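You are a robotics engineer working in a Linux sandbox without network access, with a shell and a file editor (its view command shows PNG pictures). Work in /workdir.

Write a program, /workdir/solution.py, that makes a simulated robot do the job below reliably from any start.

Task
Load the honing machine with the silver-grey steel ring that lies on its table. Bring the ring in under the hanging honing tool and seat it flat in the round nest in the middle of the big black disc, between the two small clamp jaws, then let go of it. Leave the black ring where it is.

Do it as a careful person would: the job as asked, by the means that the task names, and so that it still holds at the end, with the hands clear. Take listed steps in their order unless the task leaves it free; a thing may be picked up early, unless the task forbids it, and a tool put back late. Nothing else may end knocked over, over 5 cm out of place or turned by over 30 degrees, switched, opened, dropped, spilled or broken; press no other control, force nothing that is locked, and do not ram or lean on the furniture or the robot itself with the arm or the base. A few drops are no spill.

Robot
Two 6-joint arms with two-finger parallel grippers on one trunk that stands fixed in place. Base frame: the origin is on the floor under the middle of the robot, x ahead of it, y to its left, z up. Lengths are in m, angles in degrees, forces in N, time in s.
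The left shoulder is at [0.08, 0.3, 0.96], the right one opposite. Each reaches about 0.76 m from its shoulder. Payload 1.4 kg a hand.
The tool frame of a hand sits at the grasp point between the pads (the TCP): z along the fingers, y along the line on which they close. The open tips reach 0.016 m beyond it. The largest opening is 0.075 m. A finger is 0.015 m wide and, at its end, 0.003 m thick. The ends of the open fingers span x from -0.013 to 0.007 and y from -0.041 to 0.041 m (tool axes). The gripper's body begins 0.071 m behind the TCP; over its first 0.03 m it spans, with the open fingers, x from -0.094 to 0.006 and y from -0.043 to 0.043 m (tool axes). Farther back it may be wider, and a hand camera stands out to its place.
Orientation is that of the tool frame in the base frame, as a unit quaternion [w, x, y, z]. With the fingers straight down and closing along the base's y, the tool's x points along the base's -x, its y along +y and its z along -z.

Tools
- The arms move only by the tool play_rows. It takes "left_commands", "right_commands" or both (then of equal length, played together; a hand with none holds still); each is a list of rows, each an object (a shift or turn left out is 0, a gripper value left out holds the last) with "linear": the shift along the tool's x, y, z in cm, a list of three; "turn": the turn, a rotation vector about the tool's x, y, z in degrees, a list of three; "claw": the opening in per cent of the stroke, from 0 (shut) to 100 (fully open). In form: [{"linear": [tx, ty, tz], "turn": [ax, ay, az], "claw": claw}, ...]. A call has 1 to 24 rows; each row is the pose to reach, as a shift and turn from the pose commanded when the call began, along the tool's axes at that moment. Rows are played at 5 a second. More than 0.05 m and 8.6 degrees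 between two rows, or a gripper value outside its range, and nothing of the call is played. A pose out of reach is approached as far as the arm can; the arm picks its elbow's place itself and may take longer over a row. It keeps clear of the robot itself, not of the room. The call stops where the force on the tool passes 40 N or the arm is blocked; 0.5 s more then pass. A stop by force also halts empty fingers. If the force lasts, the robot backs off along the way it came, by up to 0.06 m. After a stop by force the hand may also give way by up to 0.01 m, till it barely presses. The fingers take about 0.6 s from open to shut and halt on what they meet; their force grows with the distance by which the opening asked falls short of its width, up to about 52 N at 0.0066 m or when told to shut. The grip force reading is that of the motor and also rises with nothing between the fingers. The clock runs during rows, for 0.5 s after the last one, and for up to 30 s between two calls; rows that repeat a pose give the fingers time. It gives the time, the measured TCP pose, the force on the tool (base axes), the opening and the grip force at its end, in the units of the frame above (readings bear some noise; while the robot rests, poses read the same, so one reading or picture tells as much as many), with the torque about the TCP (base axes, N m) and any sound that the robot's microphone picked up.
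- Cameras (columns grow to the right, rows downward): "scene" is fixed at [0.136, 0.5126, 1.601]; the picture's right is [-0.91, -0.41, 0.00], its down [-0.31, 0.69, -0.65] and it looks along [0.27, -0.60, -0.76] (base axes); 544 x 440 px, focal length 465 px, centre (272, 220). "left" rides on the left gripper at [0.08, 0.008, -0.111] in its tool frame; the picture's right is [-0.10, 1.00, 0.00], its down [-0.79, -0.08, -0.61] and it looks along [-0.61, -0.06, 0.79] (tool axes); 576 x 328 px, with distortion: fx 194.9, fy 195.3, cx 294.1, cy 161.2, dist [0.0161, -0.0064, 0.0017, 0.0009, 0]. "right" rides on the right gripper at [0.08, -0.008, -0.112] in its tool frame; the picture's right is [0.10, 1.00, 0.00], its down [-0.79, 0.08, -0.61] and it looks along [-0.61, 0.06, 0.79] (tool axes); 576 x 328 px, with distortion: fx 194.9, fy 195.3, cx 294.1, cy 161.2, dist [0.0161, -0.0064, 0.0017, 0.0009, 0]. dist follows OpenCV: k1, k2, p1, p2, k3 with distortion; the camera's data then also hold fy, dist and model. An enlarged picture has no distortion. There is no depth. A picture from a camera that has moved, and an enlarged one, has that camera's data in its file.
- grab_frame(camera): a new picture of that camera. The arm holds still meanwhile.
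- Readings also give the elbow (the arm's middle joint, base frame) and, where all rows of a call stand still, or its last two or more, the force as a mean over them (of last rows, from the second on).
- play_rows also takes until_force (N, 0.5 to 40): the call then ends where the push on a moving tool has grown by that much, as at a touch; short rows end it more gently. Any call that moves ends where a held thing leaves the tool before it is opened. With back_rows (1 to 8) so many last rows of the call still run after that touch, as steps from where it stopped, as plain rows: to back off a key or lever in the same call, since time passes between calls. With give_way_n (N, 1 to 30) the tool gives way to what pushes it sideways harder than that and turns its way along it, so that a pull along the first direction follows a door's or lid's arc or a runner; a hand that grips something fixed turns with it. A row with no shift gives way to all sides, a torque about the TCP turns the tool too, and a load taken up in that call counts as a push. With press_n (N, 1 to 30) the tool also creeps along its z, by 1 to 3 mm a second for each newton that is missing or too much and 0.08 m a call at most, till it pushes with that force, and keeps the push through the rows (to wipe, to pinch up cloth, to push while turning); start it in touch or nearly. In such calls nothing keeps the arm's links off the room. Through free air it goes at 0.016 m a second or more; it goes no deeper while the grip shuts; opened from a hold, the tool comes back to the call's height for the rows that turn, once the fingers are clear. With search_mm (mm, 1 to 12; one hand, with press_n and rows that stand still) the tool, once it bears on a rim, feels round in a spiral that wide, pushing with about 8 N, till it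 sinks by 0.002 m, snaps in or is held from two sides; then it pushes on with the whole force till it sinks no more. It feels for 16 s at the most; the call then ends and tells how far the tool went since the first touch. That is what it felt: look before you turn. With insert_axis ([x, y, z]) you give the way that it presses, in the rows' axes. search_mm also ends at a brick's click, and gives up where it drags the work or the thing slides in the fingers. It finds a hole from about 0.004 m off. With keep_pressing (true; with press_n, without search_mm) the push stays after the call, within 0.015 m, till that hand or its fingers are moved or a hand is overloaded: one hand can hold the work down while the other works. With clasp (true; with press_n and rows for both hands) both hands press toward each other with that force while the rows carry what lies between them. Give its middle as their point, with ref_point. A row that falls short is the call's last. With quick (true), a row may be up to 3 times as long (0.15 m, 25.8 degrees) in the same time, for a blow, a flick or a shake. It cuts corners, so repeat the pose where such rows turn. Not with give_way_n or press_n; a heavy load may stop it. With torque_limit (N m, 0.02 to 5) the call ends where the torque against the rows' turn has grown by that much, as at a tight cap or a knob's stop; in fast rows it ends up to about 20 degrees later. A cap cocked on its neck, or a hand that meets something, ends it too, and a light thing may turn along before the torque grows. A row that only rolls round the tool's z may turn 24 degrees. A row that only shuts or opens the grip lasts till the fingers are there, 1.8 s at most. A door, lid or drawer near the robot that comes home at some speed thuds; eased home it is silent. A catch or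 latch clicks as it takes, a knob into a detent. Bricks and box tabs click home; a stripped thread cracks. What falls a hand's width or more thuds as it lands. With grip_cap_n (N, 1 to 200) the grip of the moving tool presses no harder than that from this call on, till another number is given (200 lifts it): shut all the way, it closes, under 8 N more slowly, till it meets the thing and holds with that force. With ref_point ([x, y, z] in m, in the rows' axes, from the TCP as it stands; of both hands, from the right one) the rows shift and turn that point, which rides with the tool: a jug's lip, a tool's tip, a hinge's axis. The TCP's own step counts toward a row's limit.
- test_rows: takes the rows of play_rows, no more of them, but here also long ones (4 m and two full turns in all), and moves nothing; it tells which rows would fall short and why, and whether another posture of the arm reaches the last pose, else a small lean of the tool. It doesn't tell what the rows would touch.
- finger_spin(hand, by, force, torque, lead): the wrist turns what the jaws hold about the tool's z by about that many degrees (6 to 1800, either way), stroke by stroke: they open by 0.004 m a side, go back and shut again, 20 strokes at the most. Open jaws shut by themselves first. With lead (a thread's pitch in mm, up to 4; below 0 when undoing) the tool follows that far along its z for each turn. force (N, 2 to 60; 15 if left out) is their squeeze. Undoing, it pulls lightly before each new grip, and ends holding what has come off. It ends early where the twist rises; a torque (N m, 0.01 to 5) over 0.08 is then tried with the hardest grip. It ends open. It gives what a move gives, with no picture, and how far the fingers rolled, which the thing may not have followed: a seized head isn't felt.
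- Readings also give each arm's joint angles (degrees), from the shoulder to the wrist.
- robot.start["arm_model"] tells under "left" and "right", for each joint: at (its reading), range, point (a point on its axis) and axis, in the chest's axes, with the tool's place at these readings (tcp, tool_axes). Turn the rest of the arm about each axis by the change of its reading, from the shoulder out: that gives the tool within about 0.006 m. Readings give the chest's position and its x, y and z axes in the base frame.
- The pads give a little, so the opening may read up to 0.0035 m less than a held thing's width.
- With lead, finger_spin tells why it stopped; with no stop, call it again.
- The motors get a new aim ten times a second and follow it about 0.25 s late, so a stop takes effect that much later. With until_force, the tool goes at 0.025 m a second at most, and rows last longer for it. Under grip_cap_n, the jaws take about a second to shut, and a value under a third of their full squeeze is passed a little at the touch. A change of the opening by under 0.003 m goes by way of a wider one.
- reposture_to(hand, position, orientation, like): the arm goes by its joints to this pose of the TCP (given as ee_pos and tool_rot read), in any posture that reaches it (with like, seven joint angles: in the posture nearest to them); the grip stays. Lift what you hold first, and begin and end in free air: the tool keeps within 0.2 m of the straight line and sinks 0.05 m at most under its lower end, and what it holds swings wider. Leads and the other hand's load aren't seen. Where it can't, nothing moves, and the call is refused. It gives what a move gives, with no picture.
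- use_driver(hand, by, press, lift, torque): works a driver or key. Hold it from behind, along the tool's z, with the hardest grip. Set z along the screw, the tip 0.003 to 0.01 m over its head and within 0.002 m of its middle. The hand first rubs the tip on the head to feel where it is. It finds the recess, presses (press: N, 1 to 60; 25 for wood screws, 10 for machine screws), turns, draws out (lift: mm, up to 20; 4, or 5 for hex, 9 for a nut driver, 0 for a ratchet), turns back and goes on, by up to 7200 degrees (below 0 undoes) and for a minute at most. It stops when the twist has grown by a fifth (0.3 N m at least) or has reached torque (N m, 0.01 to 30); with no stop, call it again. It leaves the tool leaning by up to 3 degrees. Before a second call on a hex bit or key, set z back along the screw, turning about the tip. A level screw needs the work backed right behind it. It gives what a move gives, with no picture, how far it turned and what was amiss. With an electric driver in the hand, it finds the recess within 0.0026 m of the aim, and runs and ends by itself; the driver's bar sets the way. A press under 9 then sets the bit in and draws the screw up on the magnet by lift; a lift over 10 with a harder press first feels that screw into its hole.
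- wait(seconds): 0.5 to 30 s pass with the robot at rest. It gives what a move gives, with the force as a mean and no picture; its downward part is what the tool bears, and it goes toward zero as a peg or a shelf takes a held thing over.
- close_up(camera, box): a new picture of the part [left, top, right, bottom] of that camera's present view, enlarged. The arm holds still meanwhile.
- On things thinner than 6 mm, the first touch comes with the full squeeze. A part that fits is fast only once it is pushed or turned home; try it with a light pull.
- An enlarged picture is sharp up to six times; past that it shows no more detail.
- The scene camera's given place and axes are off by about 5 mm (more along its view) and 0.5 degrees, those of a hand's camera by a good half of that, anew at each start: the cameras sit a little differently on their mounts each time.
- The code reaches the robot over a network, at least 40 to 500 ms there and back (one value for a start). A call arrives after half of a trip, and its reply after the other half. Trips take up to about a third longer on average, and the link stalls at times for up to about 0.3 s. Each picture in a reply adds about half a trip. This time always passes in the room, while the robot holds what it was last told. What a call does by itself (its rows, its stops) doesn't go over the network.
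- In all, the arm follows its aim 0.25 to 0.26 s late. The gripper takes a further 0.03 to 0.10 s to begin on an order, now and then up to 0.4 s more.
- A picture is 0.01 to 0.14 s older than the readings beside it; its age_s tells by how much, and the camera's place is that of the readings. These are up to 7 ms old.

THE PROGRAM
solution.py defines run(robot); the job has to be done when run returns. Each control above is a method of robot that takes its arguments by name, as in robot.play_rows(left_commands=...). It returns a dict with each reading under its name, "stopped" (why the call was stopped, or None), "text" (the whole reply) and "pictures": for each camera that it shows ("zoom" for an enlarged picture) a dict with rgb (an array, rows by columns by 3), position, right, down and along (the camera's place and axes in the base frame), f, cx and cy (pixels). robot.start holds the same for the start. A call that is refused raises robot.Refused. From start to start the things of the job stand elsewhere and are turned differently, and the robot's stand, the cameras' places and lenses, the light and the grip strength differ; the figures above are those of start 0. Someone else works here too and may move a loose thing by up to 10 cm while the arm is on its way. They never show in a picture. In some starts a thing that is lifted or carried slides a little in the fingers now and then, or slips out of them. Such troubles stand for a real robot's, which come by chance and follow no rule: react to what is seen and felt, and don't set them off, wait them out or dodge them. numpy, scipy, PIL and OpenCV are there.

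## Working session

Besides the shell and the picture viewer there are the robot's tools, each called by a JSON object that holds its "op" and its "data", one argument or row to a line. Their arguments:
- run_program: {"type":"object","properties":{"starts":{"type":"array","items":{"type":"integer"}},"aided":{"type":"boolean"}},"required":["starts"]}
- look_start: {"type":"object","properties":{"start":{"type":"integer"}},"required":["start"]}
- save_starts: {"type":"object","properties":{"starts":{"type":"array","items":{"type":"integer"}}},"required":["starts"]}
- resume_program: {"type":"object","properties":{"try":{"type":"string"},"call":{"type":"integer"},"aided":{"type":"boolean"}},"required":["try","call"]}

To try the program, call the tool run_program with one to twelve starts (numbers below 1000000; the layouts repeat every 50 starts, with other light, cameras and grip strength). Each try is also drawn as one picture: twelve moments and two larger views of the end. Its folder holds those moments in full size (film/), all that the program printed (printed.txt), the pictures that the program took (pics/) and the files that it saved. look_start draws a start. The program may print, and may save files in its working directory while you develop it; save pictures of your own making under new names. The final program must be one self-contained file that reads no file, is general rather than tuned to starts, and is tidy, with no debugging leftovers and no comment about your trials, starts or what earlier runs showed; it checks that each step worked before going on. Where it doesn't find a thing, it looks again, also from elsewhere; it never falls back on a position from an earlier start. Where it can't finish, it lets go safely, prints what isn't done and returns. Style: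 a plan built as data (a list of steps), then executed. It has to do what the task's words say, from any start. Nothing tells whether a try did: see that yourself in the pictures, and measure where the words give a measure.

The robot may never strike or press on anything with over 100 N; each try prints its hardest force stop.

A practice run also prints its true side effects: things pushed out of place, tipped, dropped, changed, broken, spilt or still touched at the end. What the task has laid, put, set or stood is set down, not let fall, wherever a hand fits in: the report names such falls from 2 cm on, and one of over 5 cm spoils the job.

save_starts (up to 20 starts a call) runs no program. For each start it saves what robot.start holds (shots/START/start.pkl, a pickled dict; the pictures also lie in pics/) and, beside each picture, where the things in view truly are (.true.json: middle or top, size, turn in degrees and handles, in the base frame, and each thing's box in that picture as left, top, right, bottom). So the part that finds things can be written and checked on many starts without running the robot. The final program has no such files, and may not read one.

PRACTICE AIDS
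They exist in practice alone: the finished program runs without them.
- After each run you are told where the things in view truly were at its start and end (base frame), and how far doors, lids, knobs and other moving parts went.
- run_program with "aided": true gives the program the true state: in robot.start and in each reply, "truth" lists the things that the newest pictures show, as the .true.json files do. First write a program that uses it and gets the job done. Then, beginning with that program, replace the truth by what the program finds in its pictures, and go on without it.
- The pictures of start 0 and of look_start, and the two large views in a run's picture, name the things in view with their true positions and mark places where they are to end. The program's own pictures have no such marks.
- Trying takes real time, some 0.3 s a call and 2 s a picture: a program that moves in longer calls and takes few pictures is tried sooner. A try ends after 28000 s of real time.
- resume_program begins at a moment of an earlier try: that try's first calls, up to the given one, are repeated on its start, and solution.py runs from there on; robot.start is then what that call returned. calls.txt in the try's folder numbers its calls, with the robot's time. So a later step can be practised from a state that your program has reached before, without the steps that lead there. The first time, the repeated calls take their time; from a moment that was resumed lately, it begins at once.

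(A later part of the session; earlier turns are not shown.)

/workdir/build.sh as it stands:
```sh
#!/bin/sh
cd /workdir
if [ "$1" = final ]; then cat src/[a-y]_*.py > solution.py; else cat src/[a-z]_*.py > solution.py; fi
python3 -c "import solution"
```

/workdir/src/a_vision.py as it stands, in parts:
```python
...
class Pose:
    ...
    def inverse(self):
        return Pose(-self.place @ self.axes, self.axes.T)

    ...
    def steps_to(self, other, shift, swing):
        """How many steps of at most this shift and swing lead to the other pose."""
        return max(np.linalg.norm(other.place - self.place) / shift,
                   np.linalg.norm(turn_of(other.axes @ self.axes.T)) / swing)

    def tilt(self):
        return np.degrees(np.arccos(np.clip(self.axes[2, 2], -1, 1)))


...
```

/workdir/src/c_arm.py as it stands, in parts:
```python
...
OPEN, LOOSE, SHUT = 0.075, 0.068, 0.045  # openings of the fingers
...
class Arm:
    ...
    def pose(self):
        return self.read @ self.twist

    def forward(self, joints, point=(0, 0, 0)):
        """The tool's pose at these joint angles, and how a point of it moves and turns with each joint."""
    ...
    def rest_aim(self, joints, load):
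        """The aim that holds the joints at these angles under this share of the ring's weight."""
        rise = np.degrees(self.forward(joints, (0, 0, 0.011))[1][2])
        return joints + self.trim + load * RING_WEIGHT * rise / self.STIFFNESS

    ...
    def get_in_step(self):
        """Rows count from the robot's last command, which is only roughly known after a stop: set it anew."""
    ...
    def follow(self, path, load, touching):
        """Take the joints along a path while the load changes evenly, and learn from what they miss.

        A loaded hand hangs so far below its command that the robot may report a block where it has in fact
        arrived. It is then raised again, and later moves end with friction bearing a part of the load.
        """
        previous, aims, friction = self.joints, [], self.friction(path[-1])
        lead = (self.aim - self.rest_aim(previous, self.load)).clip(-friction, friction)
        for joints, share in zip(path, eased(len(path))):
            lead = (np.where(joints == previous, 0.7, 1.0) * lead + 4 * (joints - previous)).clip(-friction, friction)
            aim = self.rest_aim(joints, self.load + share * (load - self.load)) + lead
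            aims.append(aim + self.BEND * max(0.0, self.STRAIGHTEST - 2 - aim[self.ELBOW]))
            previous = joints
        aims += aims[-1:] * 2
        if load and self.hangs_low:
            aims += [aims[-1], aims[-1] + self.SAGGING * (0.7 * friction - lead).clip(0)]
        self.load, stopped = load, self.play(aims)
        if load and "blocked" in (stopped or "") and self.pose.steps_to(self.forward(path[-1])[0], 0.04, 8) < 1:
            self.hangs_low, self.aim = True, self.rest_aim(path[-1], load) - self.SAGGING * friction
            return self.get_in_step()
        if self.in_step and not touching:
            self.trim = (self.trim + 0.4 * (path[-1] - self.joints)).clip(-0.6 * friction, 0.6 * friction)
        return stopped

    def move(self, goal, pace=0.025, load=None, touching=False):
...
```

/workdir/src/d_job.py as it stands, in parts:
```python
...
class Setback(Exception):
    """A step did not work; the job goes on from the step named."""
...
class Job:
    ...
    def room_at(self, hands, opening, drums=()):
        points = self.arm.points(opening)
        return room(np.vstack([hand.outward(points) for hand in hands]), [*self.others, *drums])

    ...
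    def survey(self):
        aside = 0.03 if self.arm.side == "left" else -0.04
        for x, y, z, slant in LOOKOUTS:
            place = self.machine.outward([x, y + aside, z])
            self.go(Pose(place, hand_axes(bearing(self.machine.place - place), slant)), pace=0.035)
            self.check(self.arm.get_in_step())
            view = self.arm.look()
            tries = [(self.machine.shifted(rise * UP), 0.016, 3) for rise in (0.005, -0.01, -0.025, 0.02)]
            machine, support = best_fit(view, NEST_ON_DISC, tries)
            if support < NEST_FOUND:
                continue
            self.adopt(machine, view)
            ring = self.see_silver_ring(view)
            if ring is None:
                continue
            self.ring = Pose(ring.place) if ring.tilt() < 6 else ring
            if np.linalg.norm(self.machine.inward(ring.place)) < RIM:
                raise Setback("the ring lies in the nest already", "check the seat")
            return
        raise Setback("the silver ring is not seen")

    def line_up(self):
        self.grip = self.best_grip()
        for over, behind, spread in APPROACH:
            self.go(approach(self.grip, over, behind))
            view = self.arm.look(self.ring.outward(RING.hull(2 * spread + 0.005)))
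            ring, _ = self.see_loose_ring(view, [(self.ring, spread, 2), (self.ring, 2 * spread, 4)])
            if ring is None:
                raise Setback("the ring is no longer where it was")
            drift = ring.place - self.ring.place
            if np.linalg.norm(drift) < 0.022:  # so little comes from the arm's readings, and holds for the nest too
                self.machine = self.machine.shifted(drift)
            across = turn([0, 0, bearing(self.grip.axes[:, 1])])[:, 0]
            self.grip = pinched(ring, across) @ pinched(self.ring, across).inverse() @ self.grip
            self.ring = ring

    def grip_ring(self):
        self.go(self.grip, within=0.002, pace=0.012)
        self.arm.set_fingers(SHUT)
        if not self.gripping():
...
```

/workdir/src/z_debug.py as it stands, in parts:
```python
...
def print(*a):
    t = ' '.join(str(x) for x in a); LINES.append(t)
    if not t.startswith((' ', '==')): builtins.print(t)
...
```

```bash
cd /workdir; python3 - <<'E'
p='src/d_job.py'; s=open(p).read()
old='''            if ring is None:
                raise Setback("the ring is no longer where it was")
'''
new='''            if ring is None or (self.ring.inverse() @ ring).tilt() > 8:
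                raise Setback("the ring no longer lies as it did")
'''
assert old in s; s=s.replace(old,new)
old='''            self.ring = ring

    def grip_ring'''
new='''            self.ring = ring
        if self.room_at([self.machine.inverse() @ self.grip], OPEN) < -0.008:
            raise Setback("there is no room to grip the ring")

    def grip_ring'''
assert old in s; s=s.replace(old,new)
open(p,'w').write(s)
p='src/c_arm.py'; s=open(p).read()
old='''        if load and "blocked" in (stopped or "") and self.pose.steps_to(self.forward(path[-1])[0], 0.04, 8) < 1:
            self.hangs_low, self.aim = True, self.rest_aim(path[-1], load) - self.SAGGING * friction
            return self.get_in_step()
        if self.in_step and not touching:
            self.trim = (self.trim + 0.4 * (path[-1] - self.joints)).clip(-0.6 * friction, 0.6 * friction)
        return stopped
'''
new='''        arrived = self.pose.steps_to(self.forward(path[-1])[0], 0.04, 8) < 1
        if load and arrived and "blocked" in (stopped or ""):
            self.hangs_low, self.aim = True, self.rest_aim(path[-1], load) - self.SAGGING * friction
            return self.get_in_step()
        if stopped or touching:
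            return stopped
        if not arrived:
            return "held back"
        self.trim = (self.trim + 0.4 * (path[-1] - self.joints)).clip(-0.6 * friction, 0.6 * friction)
        return None
'''
assert old in s; s=s.replace(old,new)
open(p,'w').write(s)
E
grep -n "in_step" src/*.py
python3 - <<'E'
import glob,pickle,numpy as np
r=[]
for f in glob.glob('/workdir/runs/03*_start*/moves.pkl')+glob.glob('/workdir/runs/02[0-6]*_start*/moves.pkl'):
    for m in pickle.load(open(f,'rb')):
        if not m['touching']: r.append((np.abs(m['goal']-m['q']).max(), f.split('/')[3], m['step'], (m['goal']-m['q']).round(1)))
r.sort(key=lambda a:-a[0])
for a in [a for a in r if '035_start10' not in a[1] and not a[1].startswith('021')][:25]: print(a)
E
```

```text
src/c_arm.py:35:        self.in_step, self.hangs_low = True, False
src/c_arm.py:115:            self.aim, self.in_step = self.joints, False
src/c_arm.py:136:    def get_in_step(self):
src/c_arm.py:138:        if self.in_step:
src/c_arm.py:144:        self.in_step = True
src/c_arm.py:167:            return self.get_in_step()
src/d_job.py:265:            self.check(self.arm.get_in_step())
src/d_job.py:310:        self.check(self.arm.get_in_step())
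(np.float64(109.9), '024_start4', 'look over the table', array([  75.9,  109.9, -107. ,   -5.9,   -7.9,   63. ]))
(np.float64(108.4), '024_start22', 'look over the table', array([  85.3,  105.3, -108.4,   39.6,   -0.6,   74.5]))
(np.float64(107.5), '024_start1', 'look over the table', array([ 70.2, 107.5, -76.6, -29.4, -11.4,  54.4]))
(np.float64(13.111795411452228), '025_start4', 'look over the table', array([ -0.8,  10.7,   4.3, -13.1,  -1.8,  -0.2]))
(np.float64(12.458320843397157), '025_start1', 'look over the table', array([ -0.2,  10.2,   4. , -12.5,  -0.1,  -0.2]))
(np.float64(8.876887813510457), '025_start22', 'look over the table', array([-0.1,  8.8,  2.7, -8.9,  0.2,  0.3]))
(np.float64(8.500825367812496), '025_start13', 'look over the table', array([-0.1,  8.2,  2.6, -8.5,  0.9,  0.1]))
(np.float64(7.968027351102336), '035_start7', 'look over the table', array([-0.7,  7.9,  3. , -8. , -2. ,  0. ]))
(np.float64(5.9999999999520455), '020_start13', 'centre the ring over the nest', array([ 0. ,  2.1, -6. ,  3.9,  0.2,  0. ]))
(np.float64(5.399999996258384), '024_start13', 'centre the ring over the nest', array([ 0. ,  3.5, -5.4,  4.4,  0.1, -0.4]))
(np.float64(4.419461487310709), '025_start13', 'check the seat', array([-0.1, -3.8,  4.4, -3.7, -0.1,  0. ]))
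(np.float64(4.3263128203495125), '032_start90', 'lift the ring', array([-0.1,  0.4,  0.1,  4.3,  0.2,  0. ]))
(np.float64(4.161642475553553), '032_start90', 'lift the ring', array([-0.2,  0.6, -0.1,  4.2, -0.2,  0.1]))
(np.float64(4.126312740844598), '032_start90', 'lift the ring', array([-0.1,  0.9, -1.1,  4.1, -0.5,  0.2]))
(np.float64(4.061643025125685), '032_start90', 'lift the ring', array([-0.1,  0.9, -0.5,  4.1, -0.3,  0.3]))
(np.float64(3.9263128203495814), '032_start90', 'lift the ring', array([-0. ,  0. ,  0.1,  3.9, -0.2, -0.1]))
(np.float64(3.8525967722306618), '032_start90', 'bring the ring before the nest', array([ 0.1, -1.1, -0.5, -3.9,  0.5, -0.4]))
(np.float64(3.8263128203495986), '032_start90', 'lift the ring', array([ 0.1,  0.4,  0.1,  3.8, -0. , -0.1]))
(np.float64(3.76164328217102), '032_start90', 'lift the ring', array([ 0.1,  0.4, -0.1,  3.8, -0.1,  0.1]))
(np.float64(3.461643282171007), '032_start90', 'lift the ring', array([ 0.1,  0.7,  0.2,  3.5,  0. , -0.2]))
(np.float64(2.8707541034191166), '025_start13', 'free the hand', array([ 0.1,  0.9, -2.9,  1.3,  0.3,  0.2]))
(np.float64(2.7782902277938133), '032_start90', 'lift the ring', array([-0. ,  0.6, -0.3,  2.8,  0. ,  0. ]))
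(np.float64(2.732762067162607), '026_start213', 'bring the ring under the tool', array([-0.1, -0.8,  2.7, -1.5, -0.4, -0.1]))
(np.float64(2.599999999999998), '025_start4', 'free the hand', array([ 0.1, -1.5, -1.1,  2.6,  0.3,  0. ]))
(np.float64(2.578245630695914), '025_start1', 'look over the table', array([ 0. ,  1. ,  1.7, -2.6,  0.1, -0.2]))
```

```bash
cd /workdir; sed -i 's/^        if stopped or touching:$/        if touching or not self.in_step:/' src/c_arm.py; sed -n 146,176p src/c_arm.py; ./build.sh; python3 drops.py "{10:('drop',-45,-10,14),3:('drop',-45,8,14),7:('drop',-40,0,16)}"; grep -n "^DROPS" solution.py; cat drops.py; cat summ.py
```

```text
    def follow(self, path, load, touching):
        """Take the joints along a path while the load changes evenly, and learn from what they miss.

        A loaded hand hangs so far below its command that the robot may report a block where it has in fact
        arrived. It is then raised again, and later moves end with friction bearing a part of the load.
        """
        previous, aims, friction = self.joints, [], self.friction(path[-1])
        lead = (self.aim - self.rest_aim(previous, self.load)).clip(-friction, friction)
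        for joints, share in zip(path, eased(len(path))):
            lead = (np.where(joints == previous, 0.7, 1.0) * lead + 4 * (joints - previous)).clip(-friction, friction)
            aim = self.rest_aim(joints, self.load + share * (load - self.load)) + lead
            aims.append(aim + self.BEND * max(0.0, self.STRAIGHTEST - 2 - aim[self.ELBOW]))
            previous = joints
        aims += aims[-1:] * 2
        if load and self.hangs_low:
            aims += [aims[-1], aims[-1] + self.SAGGING * (0.7 * friction - lead).clip(0)]
        self.load, stopped = load, self.play(aims)
        arrived = self.pose.steps_to(self.forward(path[-1])[0], 0.04, 8) < 1
        if load and arrived and "blocked" in (stopped or ""):
            self.hangs_low, self.aim = True, self.rest_aim(path[-1], load) - self.SAGGING * friction
            return self.get_in_step()
        if touching or not self.in_step:
            return stopped
        if not arrived:
            return "held back"
        self.trim = (self.trim + 0.4 * (path[-1] - self.joints)).clip(-0.6 * friction, 0.6 * friction)
        return None

    def move(self, goal, pace=0.025, load=None, touching=False):
        """Go straight to a pose, at about pace per row, ending with this share of the ring's weight."""
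1171:DROPS = {}
1178:DROPS = {(472, -57): ('drop', (-0.045, -0.01, 0.014)), (485, -117): ('drop', (-0.045, 0.008, 0.014)), (421, -128): ('drop', (-0.04, 0.0, 0.016))}
import sys,glob,json,numpy as np
def key(s):
    T=json.load(open(glob.glob(f'/workdir/shots/{s%50}/**/*scene*.true.json',recursive=True)[0])); T=T if isinstance(T,list) else T.get('things',T)
    c=[t for t in T if t['name']=='raw ring'][0]['centre']; return tuple(np.round(np.array(c[:2])*1000).astype(int).tolist())
D=eval(sys.argv[1])
open('/workdir/solution.py','a').write('\nDROPS = '+repr({key(s):(v[0],tuple(x/1000 for x in v[1:])) for s,v in D.items()})+'\n')
import sys,glob,re,pickle,numpy as np
for d in sorted(glob.glob(f'runs/{sys.argv[1]}_start*'),key=lambda d:int(d.split('start')[1])):
    try: L=open(d+'/debug.txt').read().split('\n')
    except: print(d,'no debug'); continue
    step='';cen=0;tips=[];elb=[];msgs=[];held=''
    for l in L:
        l=re.sub(' +',' ',l)
        if l.startswith('=='): step=l[3:9]
        elif l.startswith(' #'):
            if step=='centre': cen+=1
            if step in('centre','lower '): elb.append(float(re.search(r'elb (\S+)',l).group(1)))
        elif l.startswith(' SEEN') or l.startswith(' held tip'):
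            t=np.array(re.search(r'tip \[([^\]]*)\]',l).group(1).split(),float)
            if not tips or abs(t[2]-tips[-1][1])>2.5: tips.append((t[0],t[2],step))
            if l.startswith(' held'): held=l[l.index(']')+2:]
        elif l and not l.startswith(' '): msgs.append(l[:60])
    print(d.split('start')[1],'nudges',cen,'elb',(min(elb),max(elb)) if elb else '', 'tips',[(float(a),float(b),c) for a,b,c in tips],held,[m for m in msgs if not m.startswith('Done')])
```

{"op": "run_program", "data": {
  "starts": [10,3,7],
  "aided": true
}}

```text
start 10: the program ran to its end; ended at 166 s after 83 calls; force stops 0; side effects: none; picture: runs/036_start10/film.png
truly, at the start (base frame, m): raw ring middle [0.472, -0.057, 0.871], turned -65.0 degrees; honing nest top [0.68, 0.02, 0.89], turned -90.0 degrees; master ring middle [0.474, 0.137, 0.871], turned -90.0 degrees; clamp jaw middle [0.68, 0.089, 0.909], slid to -0.0 (shut 0.0, open 0.022); clamp jaw middle [0.68, -0.049, 0.909], slid to -0.0 (shut 0.0, open 0.022)
truly, at the end (base frame, m): raw ring middle [0.68, 0.021, 0.901], turned -73.0 degrees; honing nest top [0.68, 0.02, 0.89], turned -90.0 degrees; master ring middle [0.474, 0.137, 0.871], turned -90.0 degrees; clamp jaw middle [0.68, 0.089, 0.909], slid to -0.0 (shut 0.0, open 0.022); clamp jaw middle [0.68, -0.049, 0.909], slid to -0.0 (shut 0.0, open 0.022); honing mandrel middle [0.68, 0.02, 1.196], turned to 0.0 degrees (shut 0.0, open 360.0)
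truly, parts that move: clamp jaw slides from 0 (shut) to 22 (open) mm: -0 at the start, -0 to -0 on the way, -0 at the end; honing mandrel turns from 0 (shut) to 360 (open) degrees: 0 at the start, 0 to 0 on the way, 0 at the end
FORCED DROP at (-0.045, -0.01, 0.014)
bring the ring before the nest: the ring has left the fingers
line up with the ring: there is no room to grip the ring
check the hold: the ring has to be gripped anew
Done: the ring lies flat in the nest.

start 3: the program ran to its end; ended at 141 s after 76 calls; force stops 0; side effects: none; picture: runs/036_start3/film.png
truly, at the start (base frame, m): raw ring middle [0.485, -0.117, 0.871], turned 38.0 degrees; honing nest top [0.68, -0.03, 0.89], turned -90.0 degrees; master ring middle [0.488, 0.087, 0.871], turned -90.0 degrees; clamp jaw middle [0.68, -0.099, 0.909], slid to -0.0 (shut 0.0, open 0.022); clamp jaw middle [0.68, 0.039, 0.909], slid to -0.0 (shut 0.0, open 0.022)
truly, at the end (base frame, m): raw ring middle [0.681, -0.03, 0.901], turned 51.0 degrees; honing nest top [0.68, -0.03, 0.89], turned -90.0 degrees; master ring middle [0.488, 0.087, 0.871], turned -90.0 degrees; clamp jaw middle [0.68, -0.099, 0.909], slid to -0.0 (shut 0.0, open 0.022); clamp jaw middle [0.68, 0.039, 0.909], slid to -0.0 (shut 0.0, open 0.022); honing mandrel middle [0.68, -0.03, 1.196], turned to 0.0 degrees (shut 0.0, open 360.0)
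truly, parts that move: clamp jaw slides from 0 (shut) to 22 (open) mm: -0 at the start, -0 to -0 on the way, -0 at the end; honing mandrel turns from 0 (shut) to 360 (open) degrees: 0 at the start, 0 to 0 on the way, 0 at the end
FORCED DROP at (-0.045, 0.008, 0.014)
bring the ring before the nest: the ring has left the fingers
check the hold: the ring has to be gripped anew
Done: the ring lies flat in the nest.

start 7: the program ran to its end; ended at 90 s after 53 calls; force stops 0; side effects: none; picture: runs/036_start7/film.png
truly, at the start (base frame, m): raw ring middle [0.421, -0.128, 0.871], turned 87.0 degrees; honing nest top [0.63, -0.03, 0.89], turned -90.0 degrees; master ring middle [0.444, 0.087, 0.871], turned -90.0 degrees; clamp jaw middle [0.63, -0.099, 0.909], slid to -0.0 (shut 0.0, open 0.022); clamp jaw middle [0.63, 0.039, 0.909], slid to -0.0 (shut 0.0, open 0.022)
truly, at the end (base frame, m): raw ring middle [0.629, -0.03, 0.901], turned 71.0 degrees; honing nest top [0.63, -0.03, 0.89], turned -90.0 degrees; master ring middle [0.444, 0.087, 0.871], turned -90.0 degrees; clamp jaw middle [0.63, -0.099, 0.909], slid to -0.0 (shut 0.0, open 0.022); clamp jaw middle [0.63, 0.039, 0.909], slid to -0.0 (shut 0.0, open 0.022); honing mandrel middle [0.63, -0.03, 1.196], turned to 0.0 degrees (shut 0.0, open 360.0)
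truly, parts that move: clamp jaw slides from 0 (shut) to 22 (open) mm: -0 at the start, -0 to -0 on the way, -0 at the end; honing mandrel turns from 0 (shut) to 360 (open) degrees: 0 at the start, 0 to 0 on the way, 0 at the end
FORCED DROP at (-0.04, 0.0, 0.016)
bring the ring before the nest: the ring has left the fingers
Done: the ring lies flat in the nest.
```

```bash
cd /workdir; grep -n "^==\|^[a-zF]\|grip \[\|    #" runs/036_start10/debug.txt | cut -c1-260 | sed -n 18,75p
```

```text
40:== bring the ring before the nest t 27.5 call 16
41:    #17 t31.8 miss [-0.7  0.5  1. ] hand [-103.3    2.    45.7] [-8.2 63.8 -0. ] ask [-9.   9.  -9.   9.   9.   6.4] got [-9.   9.  -9.   9.   9.   6.4] lag [-0.2  0.9 -0.8  0.5  0.3  0.3] elb 82.2 w 59.5 L1.0 TRUE ring [-90.  -7.  21.] tilt 1
47:FORCED DROP at (-0.045, -0.01, 0.014)
48:    #19 t35.5 miss [0.1 0.9 0.4] hand [-52.6  -7.8  41.2] [-9.3 63.5 -0.1] ask [-2.6  9.  -9.   5.3 -3.2 -2.4] got [-2.6  9.  -9.   5.2 -3.  -2.2] lag [-0.2  0.9 -0.7  0.5 -0.6 -0.5] elb 66.1 w 59.5 L1.0 TRUE ring [-44. -11.  19.] tilt 0
54:    #21 t37.7 miss [0.7 0.5 3.8] hand [-52.4  -8.2  40.6] [-9.3 63.7  0. ] ask [-0.   0.2  0.7 -0.7 -0.3 -0.1] got [ 0.   0.   0.3 -0.4  0.   0. ] lag [-0.2  1.   0.6 -0.9 -0.8 -0.5] elb 66.4 w 59.5 L1.0 TRUE ring [-43. -11.  18.] tilt 1
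55:bring the ring before the nest: the ring has left the fingers
56:== free the hand t 39.5 call 22
57:    #23 t42.4 miss [ 1.7 -1.7 -0.8] hand [-105.9   -4.2   84.2] [-10.   68.1  -1.5] ask [ 2.8 -9.   9.  -3.6  2.5  1.4] got [ 2.9 -9.   9.  -4.4  2.2  1.2] lag [ 0.1 -1.   0.3  0.1  0.4  0.4] elb 86.7 w 75.0 L0.0 TRUE ring [-58. -21.  -1.] tilt 40
58:== look over the table t 42.4 call 23
59:    #24 t45.6 miss [-1.7 -0.9  2.6] hand [-281.9   30.3  102.6] [-6.4 38.1  0. ] ask [ 6.8 -9.   2.   9.  -2.3  9. ] got [ 6.9 -9.   2.1  9.  -2.4  9. ] lag [ 0.1 -0.3 -0.6  0.4 -0.4  0.5] elb 88.8 w 75.0 L0.0 TRUE ring [-58. -21.  -1.] tilt 40
118:== line up with the ring t 45.6 call 27
119:    #28 t56.5 miss [-0.6  2.  -8.7] hand [-93.9 -14.4  89.2] [11.7 65.   0.8] ask [-0.7  9.  -9.   1.   9.   6.6] got [-0.9  9.  -9.   2.3  9.   6.8] lag [-0.1 -0.2  0.9 -0.7  0.3  0.2] elb 24.5 w 75.0 L0.0 TRUE ring [-58. -21.  -1.] tilt 40
123:    #30 t59.3 miss [-3.9  1.6  0.2] hand [-78.6  14.1  57.5] [11.7 65.   0.3] ask [-3.3 -7.2  9.  -9.  -2.7 -3.4] got [-3.4 -8.1  9.  -9.  -2.6 -3.3] lag [-0.1 -0.5 -0.8 -0.8 -0.5 -0.4] elb 47.9 w 75.0 L0.0 TRUE ring [-58. -21.  -1.] tilt 40
126:line up with the ring: there is no room to grip the ring
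127:== free the hand t 59.3 call 31
128:    #32 t63.0 miss [ 1.5 -1.4  1.1] hand [-142.2    8.1   86.1] [11.2 65.2 -0. ] ask [ 5.4 -9.   9.   5.1  3.7  5.7] got [ 5.5 -9.   9.   4.4  3.3  5.4] lag [ 0.2 -0.8 -0.1  1.   0.7  0.6] elb 59.1 w 75.0 L0.0 TRUE ring [-58. -21.  -1.] tilt 40
129:== look over the table t 63.0 call 32
130:    #33 t66.2 miss [-0.6  0.2  0.3] hand [-280.4   30.5  100.3] [-6.2 38.   0.2] ask [ 1.7 -9.   9.   9.  -9.  -2.4] got [ 1.7 -9.   9.   9.  -9.  -2.5] lag [ 0.2 -0.8  0.2  0.4 -0.3 -0.2] elb 72.0 w 75.0 L0.0 TRUE ring [-58. -21.  -1.] tilt 40
192:== line up with the ring t 66.2 call 36
193:    #37 t77.5 miss [1.7 0.8 0.7] hand [-88.7 -31.9  97.1] [13.8 65.2 -0.4] ask [-6.  9. -9. -9.  9. -8.] got [-6.1  9.  -9.  -9.   9.  -8.1] lag [-0.1  1.1 -0.9  0.2  0.5 -0.1] elb 46.7 w 75.0 L0.0 TRUE ring [-58. -21.  -1.] tilt 40
195:    #39 t79.9 miss [-5.   0.9 -5.2] hand [-79.9 -25.   69.2] [14.  63.9  0.9] ask [-0.4  6.8 -6.5  0.4 -0.4 -0.1] got [-0.3  6.  -4.3  0.1 -0.1 -0.1] lag [-0.2  1.9 -2.9  1.2 -0.6 -0.2] elb 42.4 w 75.0 L0.0 TRUE ring [-58. -21.  -1.] tilt 40
197:    grip [13.9 65.3  0. ] [-59.5 -24.   14.5] ring [-53.7 -22.1   4.5] [-36.1 -11.4] TRUE ring [-58. -21.  -1.] tilt 40
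198:== grip the ring t 79.9 call 40
199:    #41 t82.8 miss [-1.7 -0.2 -7.1] hand [-72.9 -26.3  19.1] [13.8 64.5  0.5] ask [-0.2  1.2  8.5 -9.   0.  -0.9] got [-0.3  1.8  8.6 -9.  -0.3 -0.6] lag [-0.1  0.8  0.  -0.5  0.  -0.4] elb 51.0 w 75.0 L0.0 TRUE ring [-58. -21.  -1.] tilt 40
200:    #42 t84.4 miss [-1.3 -1.4 -5.2] hand [-73.2 -27.6  21. ] [13.6 64.8  0.7] ask [ 0.1 -0.6 -0.1 -0.3  0.3 -0.3] got [ 0.2 -0.1 -0.1 -0.1  0.3 -0.4] lag [ 0.1 -1.3 -0.6 -0.5  0.4 -0.1] elb 50.9 w 75.0 L0.0 TRUE ring [-58. -21.  -1.] tilt 40
201:    #43 t85.9 miss [1.  0.4 2.6] hand [-70.3 -27.1  28.8] [14.  65.6 -0.4] ask [-0.1 -0.5 -0.  -0.2  0.   0.1] got [-0.2 -0.7  0.1 -0.7  0.   0.2] lag [-0.1 -0.8 -0.9  0.1  0.4  0.4] elb 51.0 w 75.0 L0.0 TRUE ring [-58. -21.  -1.] tilt 40
202:    #44 t87.5 miss [-0.7 -1.3  3. ] hand [-72.6 -27.8  29.2] [13.9 65.3  0.2] ask [ 0.1  0.2 -0.1  0.5  0.  -0.1] got [ 0.3  0.1 -0.6  1.3  0.2  0. ] lag [ 0.   0.3 -0.3  0.1  0.2  0.1] elb 50.4 w 75.0 L0.0 TRUE ring [-58. -21.  -1.] tilt 40
203:== lift the ring t 89.6 call 45
204:    #46 t91.5 miss [0.5 1.2 0.8] hand [-71.7 -27.9  30. ] [14.1 65.5 -0.1] ask [0. 0. 0. 0. 0. 0.] got [-0.1  0.1 -0.2  0.   0.2  0. ] lag [ 0.1  0.1  0.1  0.  -0.2  0. ] elb 50.2 w 59.0 L0.9 TRUE ring [-59. -21.  -1.] tilt 40
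205:    #47 t93.3 miss [-1.8 -0.6 -5.1] hand [-73.6 -27.6  39.5] [14.  65.   0.3] ask [ 0.  -0.3 -2.8  3.1  0.   0.1] got [ 0.1 -0.2 -2.2  3.   0.   0.1] lag [ 0.1 -1.  -1.2  0.6 -0.   0.3] elb 48.0 w 59.0 L1.0 TRUE ring [-60. -20.   7.] tilt 39
206:== check the hold t 93.3 call 47
208:check the hold: the ring has to be gripped anew
209:== free the hand t 93.3 call 48
210:    #49 t95.2 miss [-0.6  0.3 -2.9] hand [-74.  -27.   42.4] [14.  65.   0.5] ask [-0.  -0.2 -0.9  1.1 -0.1  0.1] got [ 0.  -0.3 -0.2  0.6  0.   0. ] lag [ 0.1 -0.8 -1.5  1.1 -0.3  0.4] elb 47.8 w 59.0 L1.0 TRUE ring [-61. -19.  10.] tilt 39
211:    #50 t97.2 miss [ 0.8 -0.2 -2. ] hand [-110.7   -4.2   45.3] [14.  64.8  0.7] ask [ 0.4 -9.   9.  -9.   0.3  0.4] got [ 0.5 -9.   9.  -9.   0.4  0.3] lag [ 0.1 -1.2  0.7 -0.5  0.2  0.5] elb 70.4 w 59.0 L1.0 TRUE ring [-97.   3.  14.] tilt 39
212:    #51 t102.0 miss [0.8 0.6 7.6] hand [-202.2  -90.5   47.1] [-28.6  30.7  -1.4] ask [ 3.1  9.  -9.   9.  -9.  -9. ] got [ 3.1  9.  -9.   9.  -9.  -9. ] lag [ 0.2  1.   0.4  0.6 -0.5 -0.4] elb 25.5 w 59.0 L1.0 TRUE ring [-198.  -85.   10.] tilt 6
213:    #52 t105.5 miss [11.9 -2.1 14.1] hand [-195.  -100.3   13.9] [-28.7  30.1  -1.7] ask [ 0.   4.9  0.5 -1.4 -0.1  0. ] got [ 0.1  4.9 -2.  -2.4 -0.5  0.2] lag [ 0.1  1.2  2.7  0.9 -0.   0.1] elb 23.5 w 59.1 L1.0 TRUE ring [-196.  -91.  -30.] tilt 1
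214:    #53 t107.5 miss [-3.8  0.8 -6.2] hand [-197.6  -97.3    7.7] [-28.6  28.8  -1.6] ask [0. 0. 0. 0. 0. 0.] got [-0.1  0.7 -0.2  0.9  0.   0. ] lag [ 0.1 -0.4  0.7 -0.8 -0.1  0.1] elb 23.3 w 59.1 L0.0 TRUE ring [-196.  -91.  -30.] tilt 1
215:    #55 t112.0 miss [-0.3  0.4  1.6] hand [-195.7  -99.4   29.2] [-28.7  30.8  -2.1] ask [ 0.  -2.1  0.   0.   0.   0. ] got [-0.1 -0.4 -3.8  2.3 -0.2  0. ] lag [ 0.  -2.6  3.9 -2.2  0.1  0.1] elb 20.1 w 75.0 L0.0 TRUE ring [-196.  -92.  -30.] tilt 0
216:    #56 t114.9 miss [-5.8 -0.3 -5.9] hand [-230.6  -76.7   79.1] [-28.7  29.5  -1.9] ask [ 0.7 -9.   9.  -0.7  0.4  0.6] got [ 0.7 -9.   9.  -0.9  0.3  0.6] lag [ 0.2 -0.9 -1.5  0.4  0.4  0.4] elb 38.3 w 75.0 L0.0 TRUE ring [-196.  -92.  -30.] tilt 0
217:== look over the table t 114.9 call 56
218:    #57 t117.7 miss [ 3.9 -0.2  4.4] hand [-276.9   27.6  104.4] [-6.1 38.9 -0.6] ask [-2.3 -9.   9.  -9.   9.   9. ] got [-2.3 -9.   9.  -9.   9.   9. ] lag [-0.3 -0.9  0.6 -0.2  0.3  0.3] elb 89.6 w 75.0 L0.0 TRUE ring [-196.  -92.  -30.] tilt 0
230:== line up with the ring t 117.7 call 59
231:    #60 t122.8 miss [ 0.1 -0.5  1.1] hand [-224.7  -74.4   65.2] [-30.4  63.2   0.1] ask [ 5.   7.6  9.  -9.  -4.7 -9. ] got [ 5.   7.5  9.  -9.  -4.8 -9. ] lag [ 0.2  0.6  0.4 -0.5 -0.2  0. ] elb 102.8 w 75.0 L0.0 TRUE ring [-196.  -92.  -30.] tilt 0
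233:    #62 t125.2 miss [-0.2  0.7  1.6] hand [-211.4  -80.6   43.6] [-29.8  63.9  -0.3] ask [ 0.3  6.  -1.3 -5.3  0.5  0.3] got [ 0.2  5.8 -1.3 -5.2  0.6  0.6] lag [ 0.3  0.8 -0.5 -0.7  0.3  0.2] elb 101.5 w 75.0 L0.0 TRUE ring [-196.  -92.  -30.] tilt 0
235:    grip [-30.1  63.9   0. ] [-197.1  -89.8  -18. ] ring [-198.8  -89.   -29.5] [-0.4  1.1] TRUE ring [-196.  -92.  -30.] tilt 0
236:== grip the ring t 125.2 call 63
237:    #64 t128.4 miss [-0.1  0.6  1.6] hand [-207.1  -83.3   -4.4] [-30.1  64.3   0. ] ask [-0.2  6.5  2.4 -8.9 -0.3 -0.5] got [-0.2  6.2  2.6 -9.  -0.3 -0.6] lag [-0.2  0.9  0.1 -0.2 -0.3 -0.2] elb 104.1 w 75.0 L0.0 TRUE ring [-196.  -92.  -30.] tilt 0
238:== lift the ring t 130.1 call 65
239:    #66 t132.0 miss [ 0.3 -1.3  0.8] hand [-206.8  -83.5   -4.1] [-30.   64.3   0.1] ask [0. 0. 0. 0. 0. 0.] got [ 0.1  0.   0.  -0.1  0.1  0.2] lag [-0.1  0.2 -0.1  0.1 -0.2 -0.2] elb 104.1 w 59.4 L0.9 TRUE ring [-196.  -92.  -30.] tilt 0
240:    #67 t134.4 miss [ 0.  -0.  -3.6] hand [-206.8  -83.5   32.3] [-30.1  63.7   0.2] ask [ 0.  -4.6 -3.2  7.7 -0.  -0. ] got [ 0.  -4.1 -3.4  8.1 -0.2 -0.1] lag [ 0.1 -1.2 -0.4  0.3  0.1 -0.2] elb 100.7 w 59.4 L1.0 TRUE ring [-196.  -93.    5.] tilt 1
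241:== check the hold t 134.4 call 67
245:== bring the ring before the nest t 134.4 call 68
246:    #69 t138.7 miss [-1.3  1.5  0.3] hand [-105.     3.6   47.4] [-8.  63.7  0. ] ask [-9.   7.7 -9.   9.   9.   6.2] got [-9.   7.4 -9.   9.   9.   6.3] lag [-0.1  1.  -1.   0.6  0.3  0.4] elb 84.1 w 59.4 L1.0 TRUE ring [-94.  -3.  21.] tilt 1
251:== bring the ring under the tool t 138.7 call 70
252:    #71 t143.6 miss [-0.3  0.3  0.6] hand [-8.5  1.7 44.3] [-9.3 64.9 -0.6] ask [-5.7  9.  -9.   9.  -6.  -4.2] got [-5.8  9.  -9.   9.  -6.  -4. ] lag [-0.1  0.8 -0.1 -0.3 -0.4 -0.4] elb 50.5 w 59.4 L1.0 TRUE ring [ 1.  1. 20.] tilt 1
253:== centre the ring over the nest t 143.6 call 71
259:    #73 t146.1 miss [ 0.2 -0.3  2.3] hand [-9.6  1.7 45.6] [-9.7 65.  -0.4] ask [ 0.   0.   0.   0.2 -0.3  0. ] got [ 0.1 -0.1  0.   0.1 -0.2  0. ] lag [-0.1  0.2 -0.   0.4 -0.4 -0.1] elb 50.5 w 59.4 L1.0 TRUE ring [ 1.  0. 21.] tilt 1
```

View /workdir/runs/036_start10/film.png

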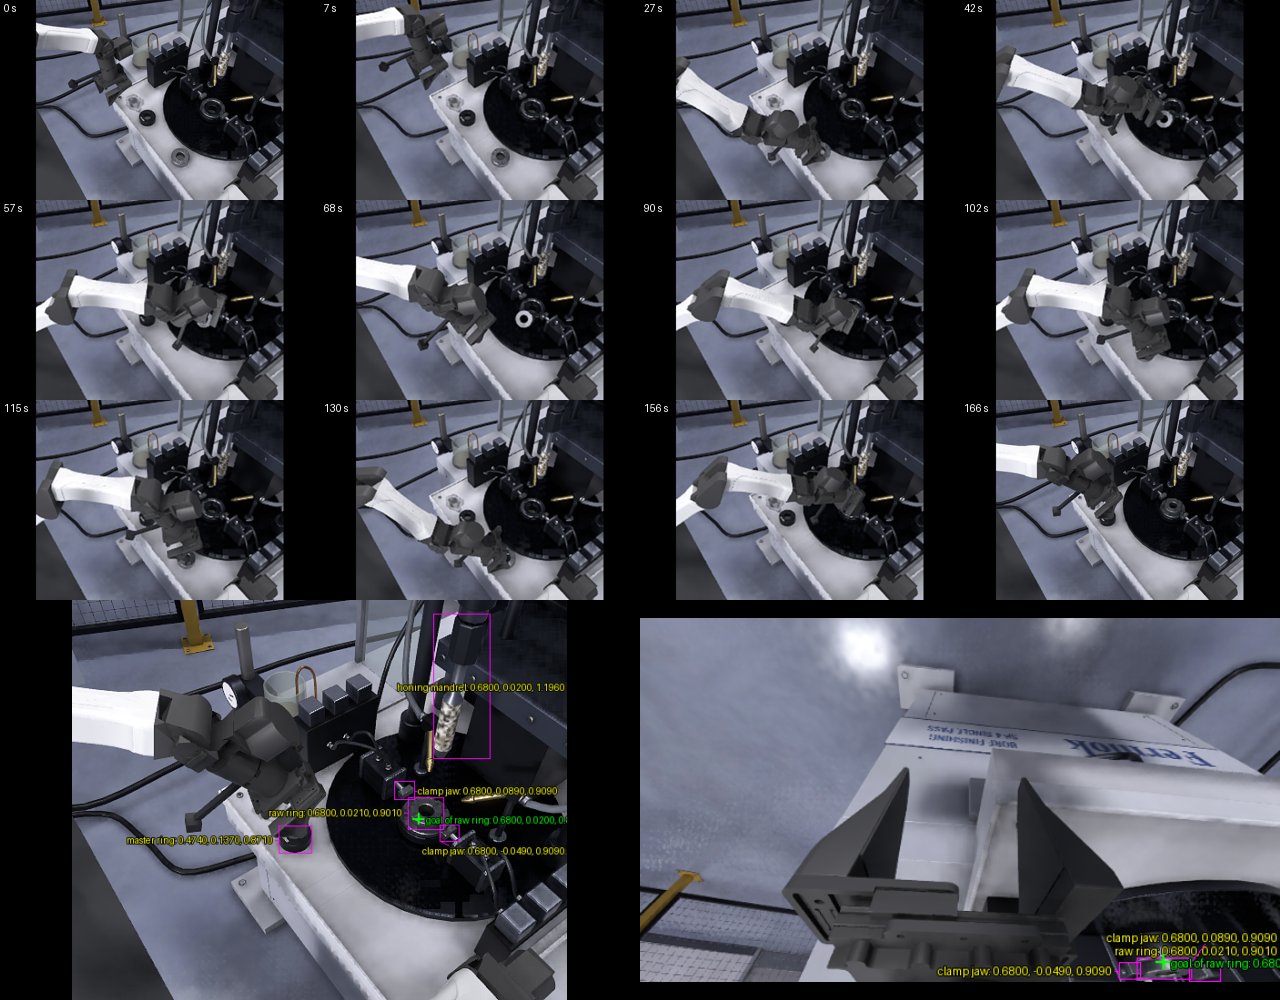

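```bash
cd /workdir; ./build.sh final; awk 'length>120' solution.py; wc -l solution.py; grep -n "open(\|pickle\|truth\|DROPS" solution.py; cp solution.py cand.py; ls runs | sed 's/.*start//' | sort -n | uniq | tr '\n' ' '; cat last.py
```

```text
1055 solution.py
0 1 2 3 4 5 6 7 8 9 10 11 12 13 14 15 16 17 18 19 20 21 22 23 24 25 26 27 28 29 30 31 32 33 34 35 36 37 38 39 40 41 42 43 44 45 46 47 48 49 56 63 66 68 90 101 104 113 122 140 190 202 203 205 206 208 209 210 211 213 214 215 216 240 290 import sys,glob,cv2,numpy as np
ims=[]
for d in sorted(glob.glob(f'runs/{sys.argv[1]}_start*')):
    im=cv2.imread(sorted(glob.glob(d+'/pics/*_zoom.png'))[-1])[::-1,::-1]
    im=cv2.resize(np.ascontiguousarray(im),(432,246),interpolation=cv2.INTER_AREA); cv2.putText(im,d.split('start')[1],(5,20),0,.7,(0,255,255),2); ims.append(im)
while len(ims)%4: ims.append(ims[0]*0)
cv2.imwrite('m1.png',np.vstack([np.hstack(ims[i:i+4]) for i in range(0,len(ims),4)]))
```

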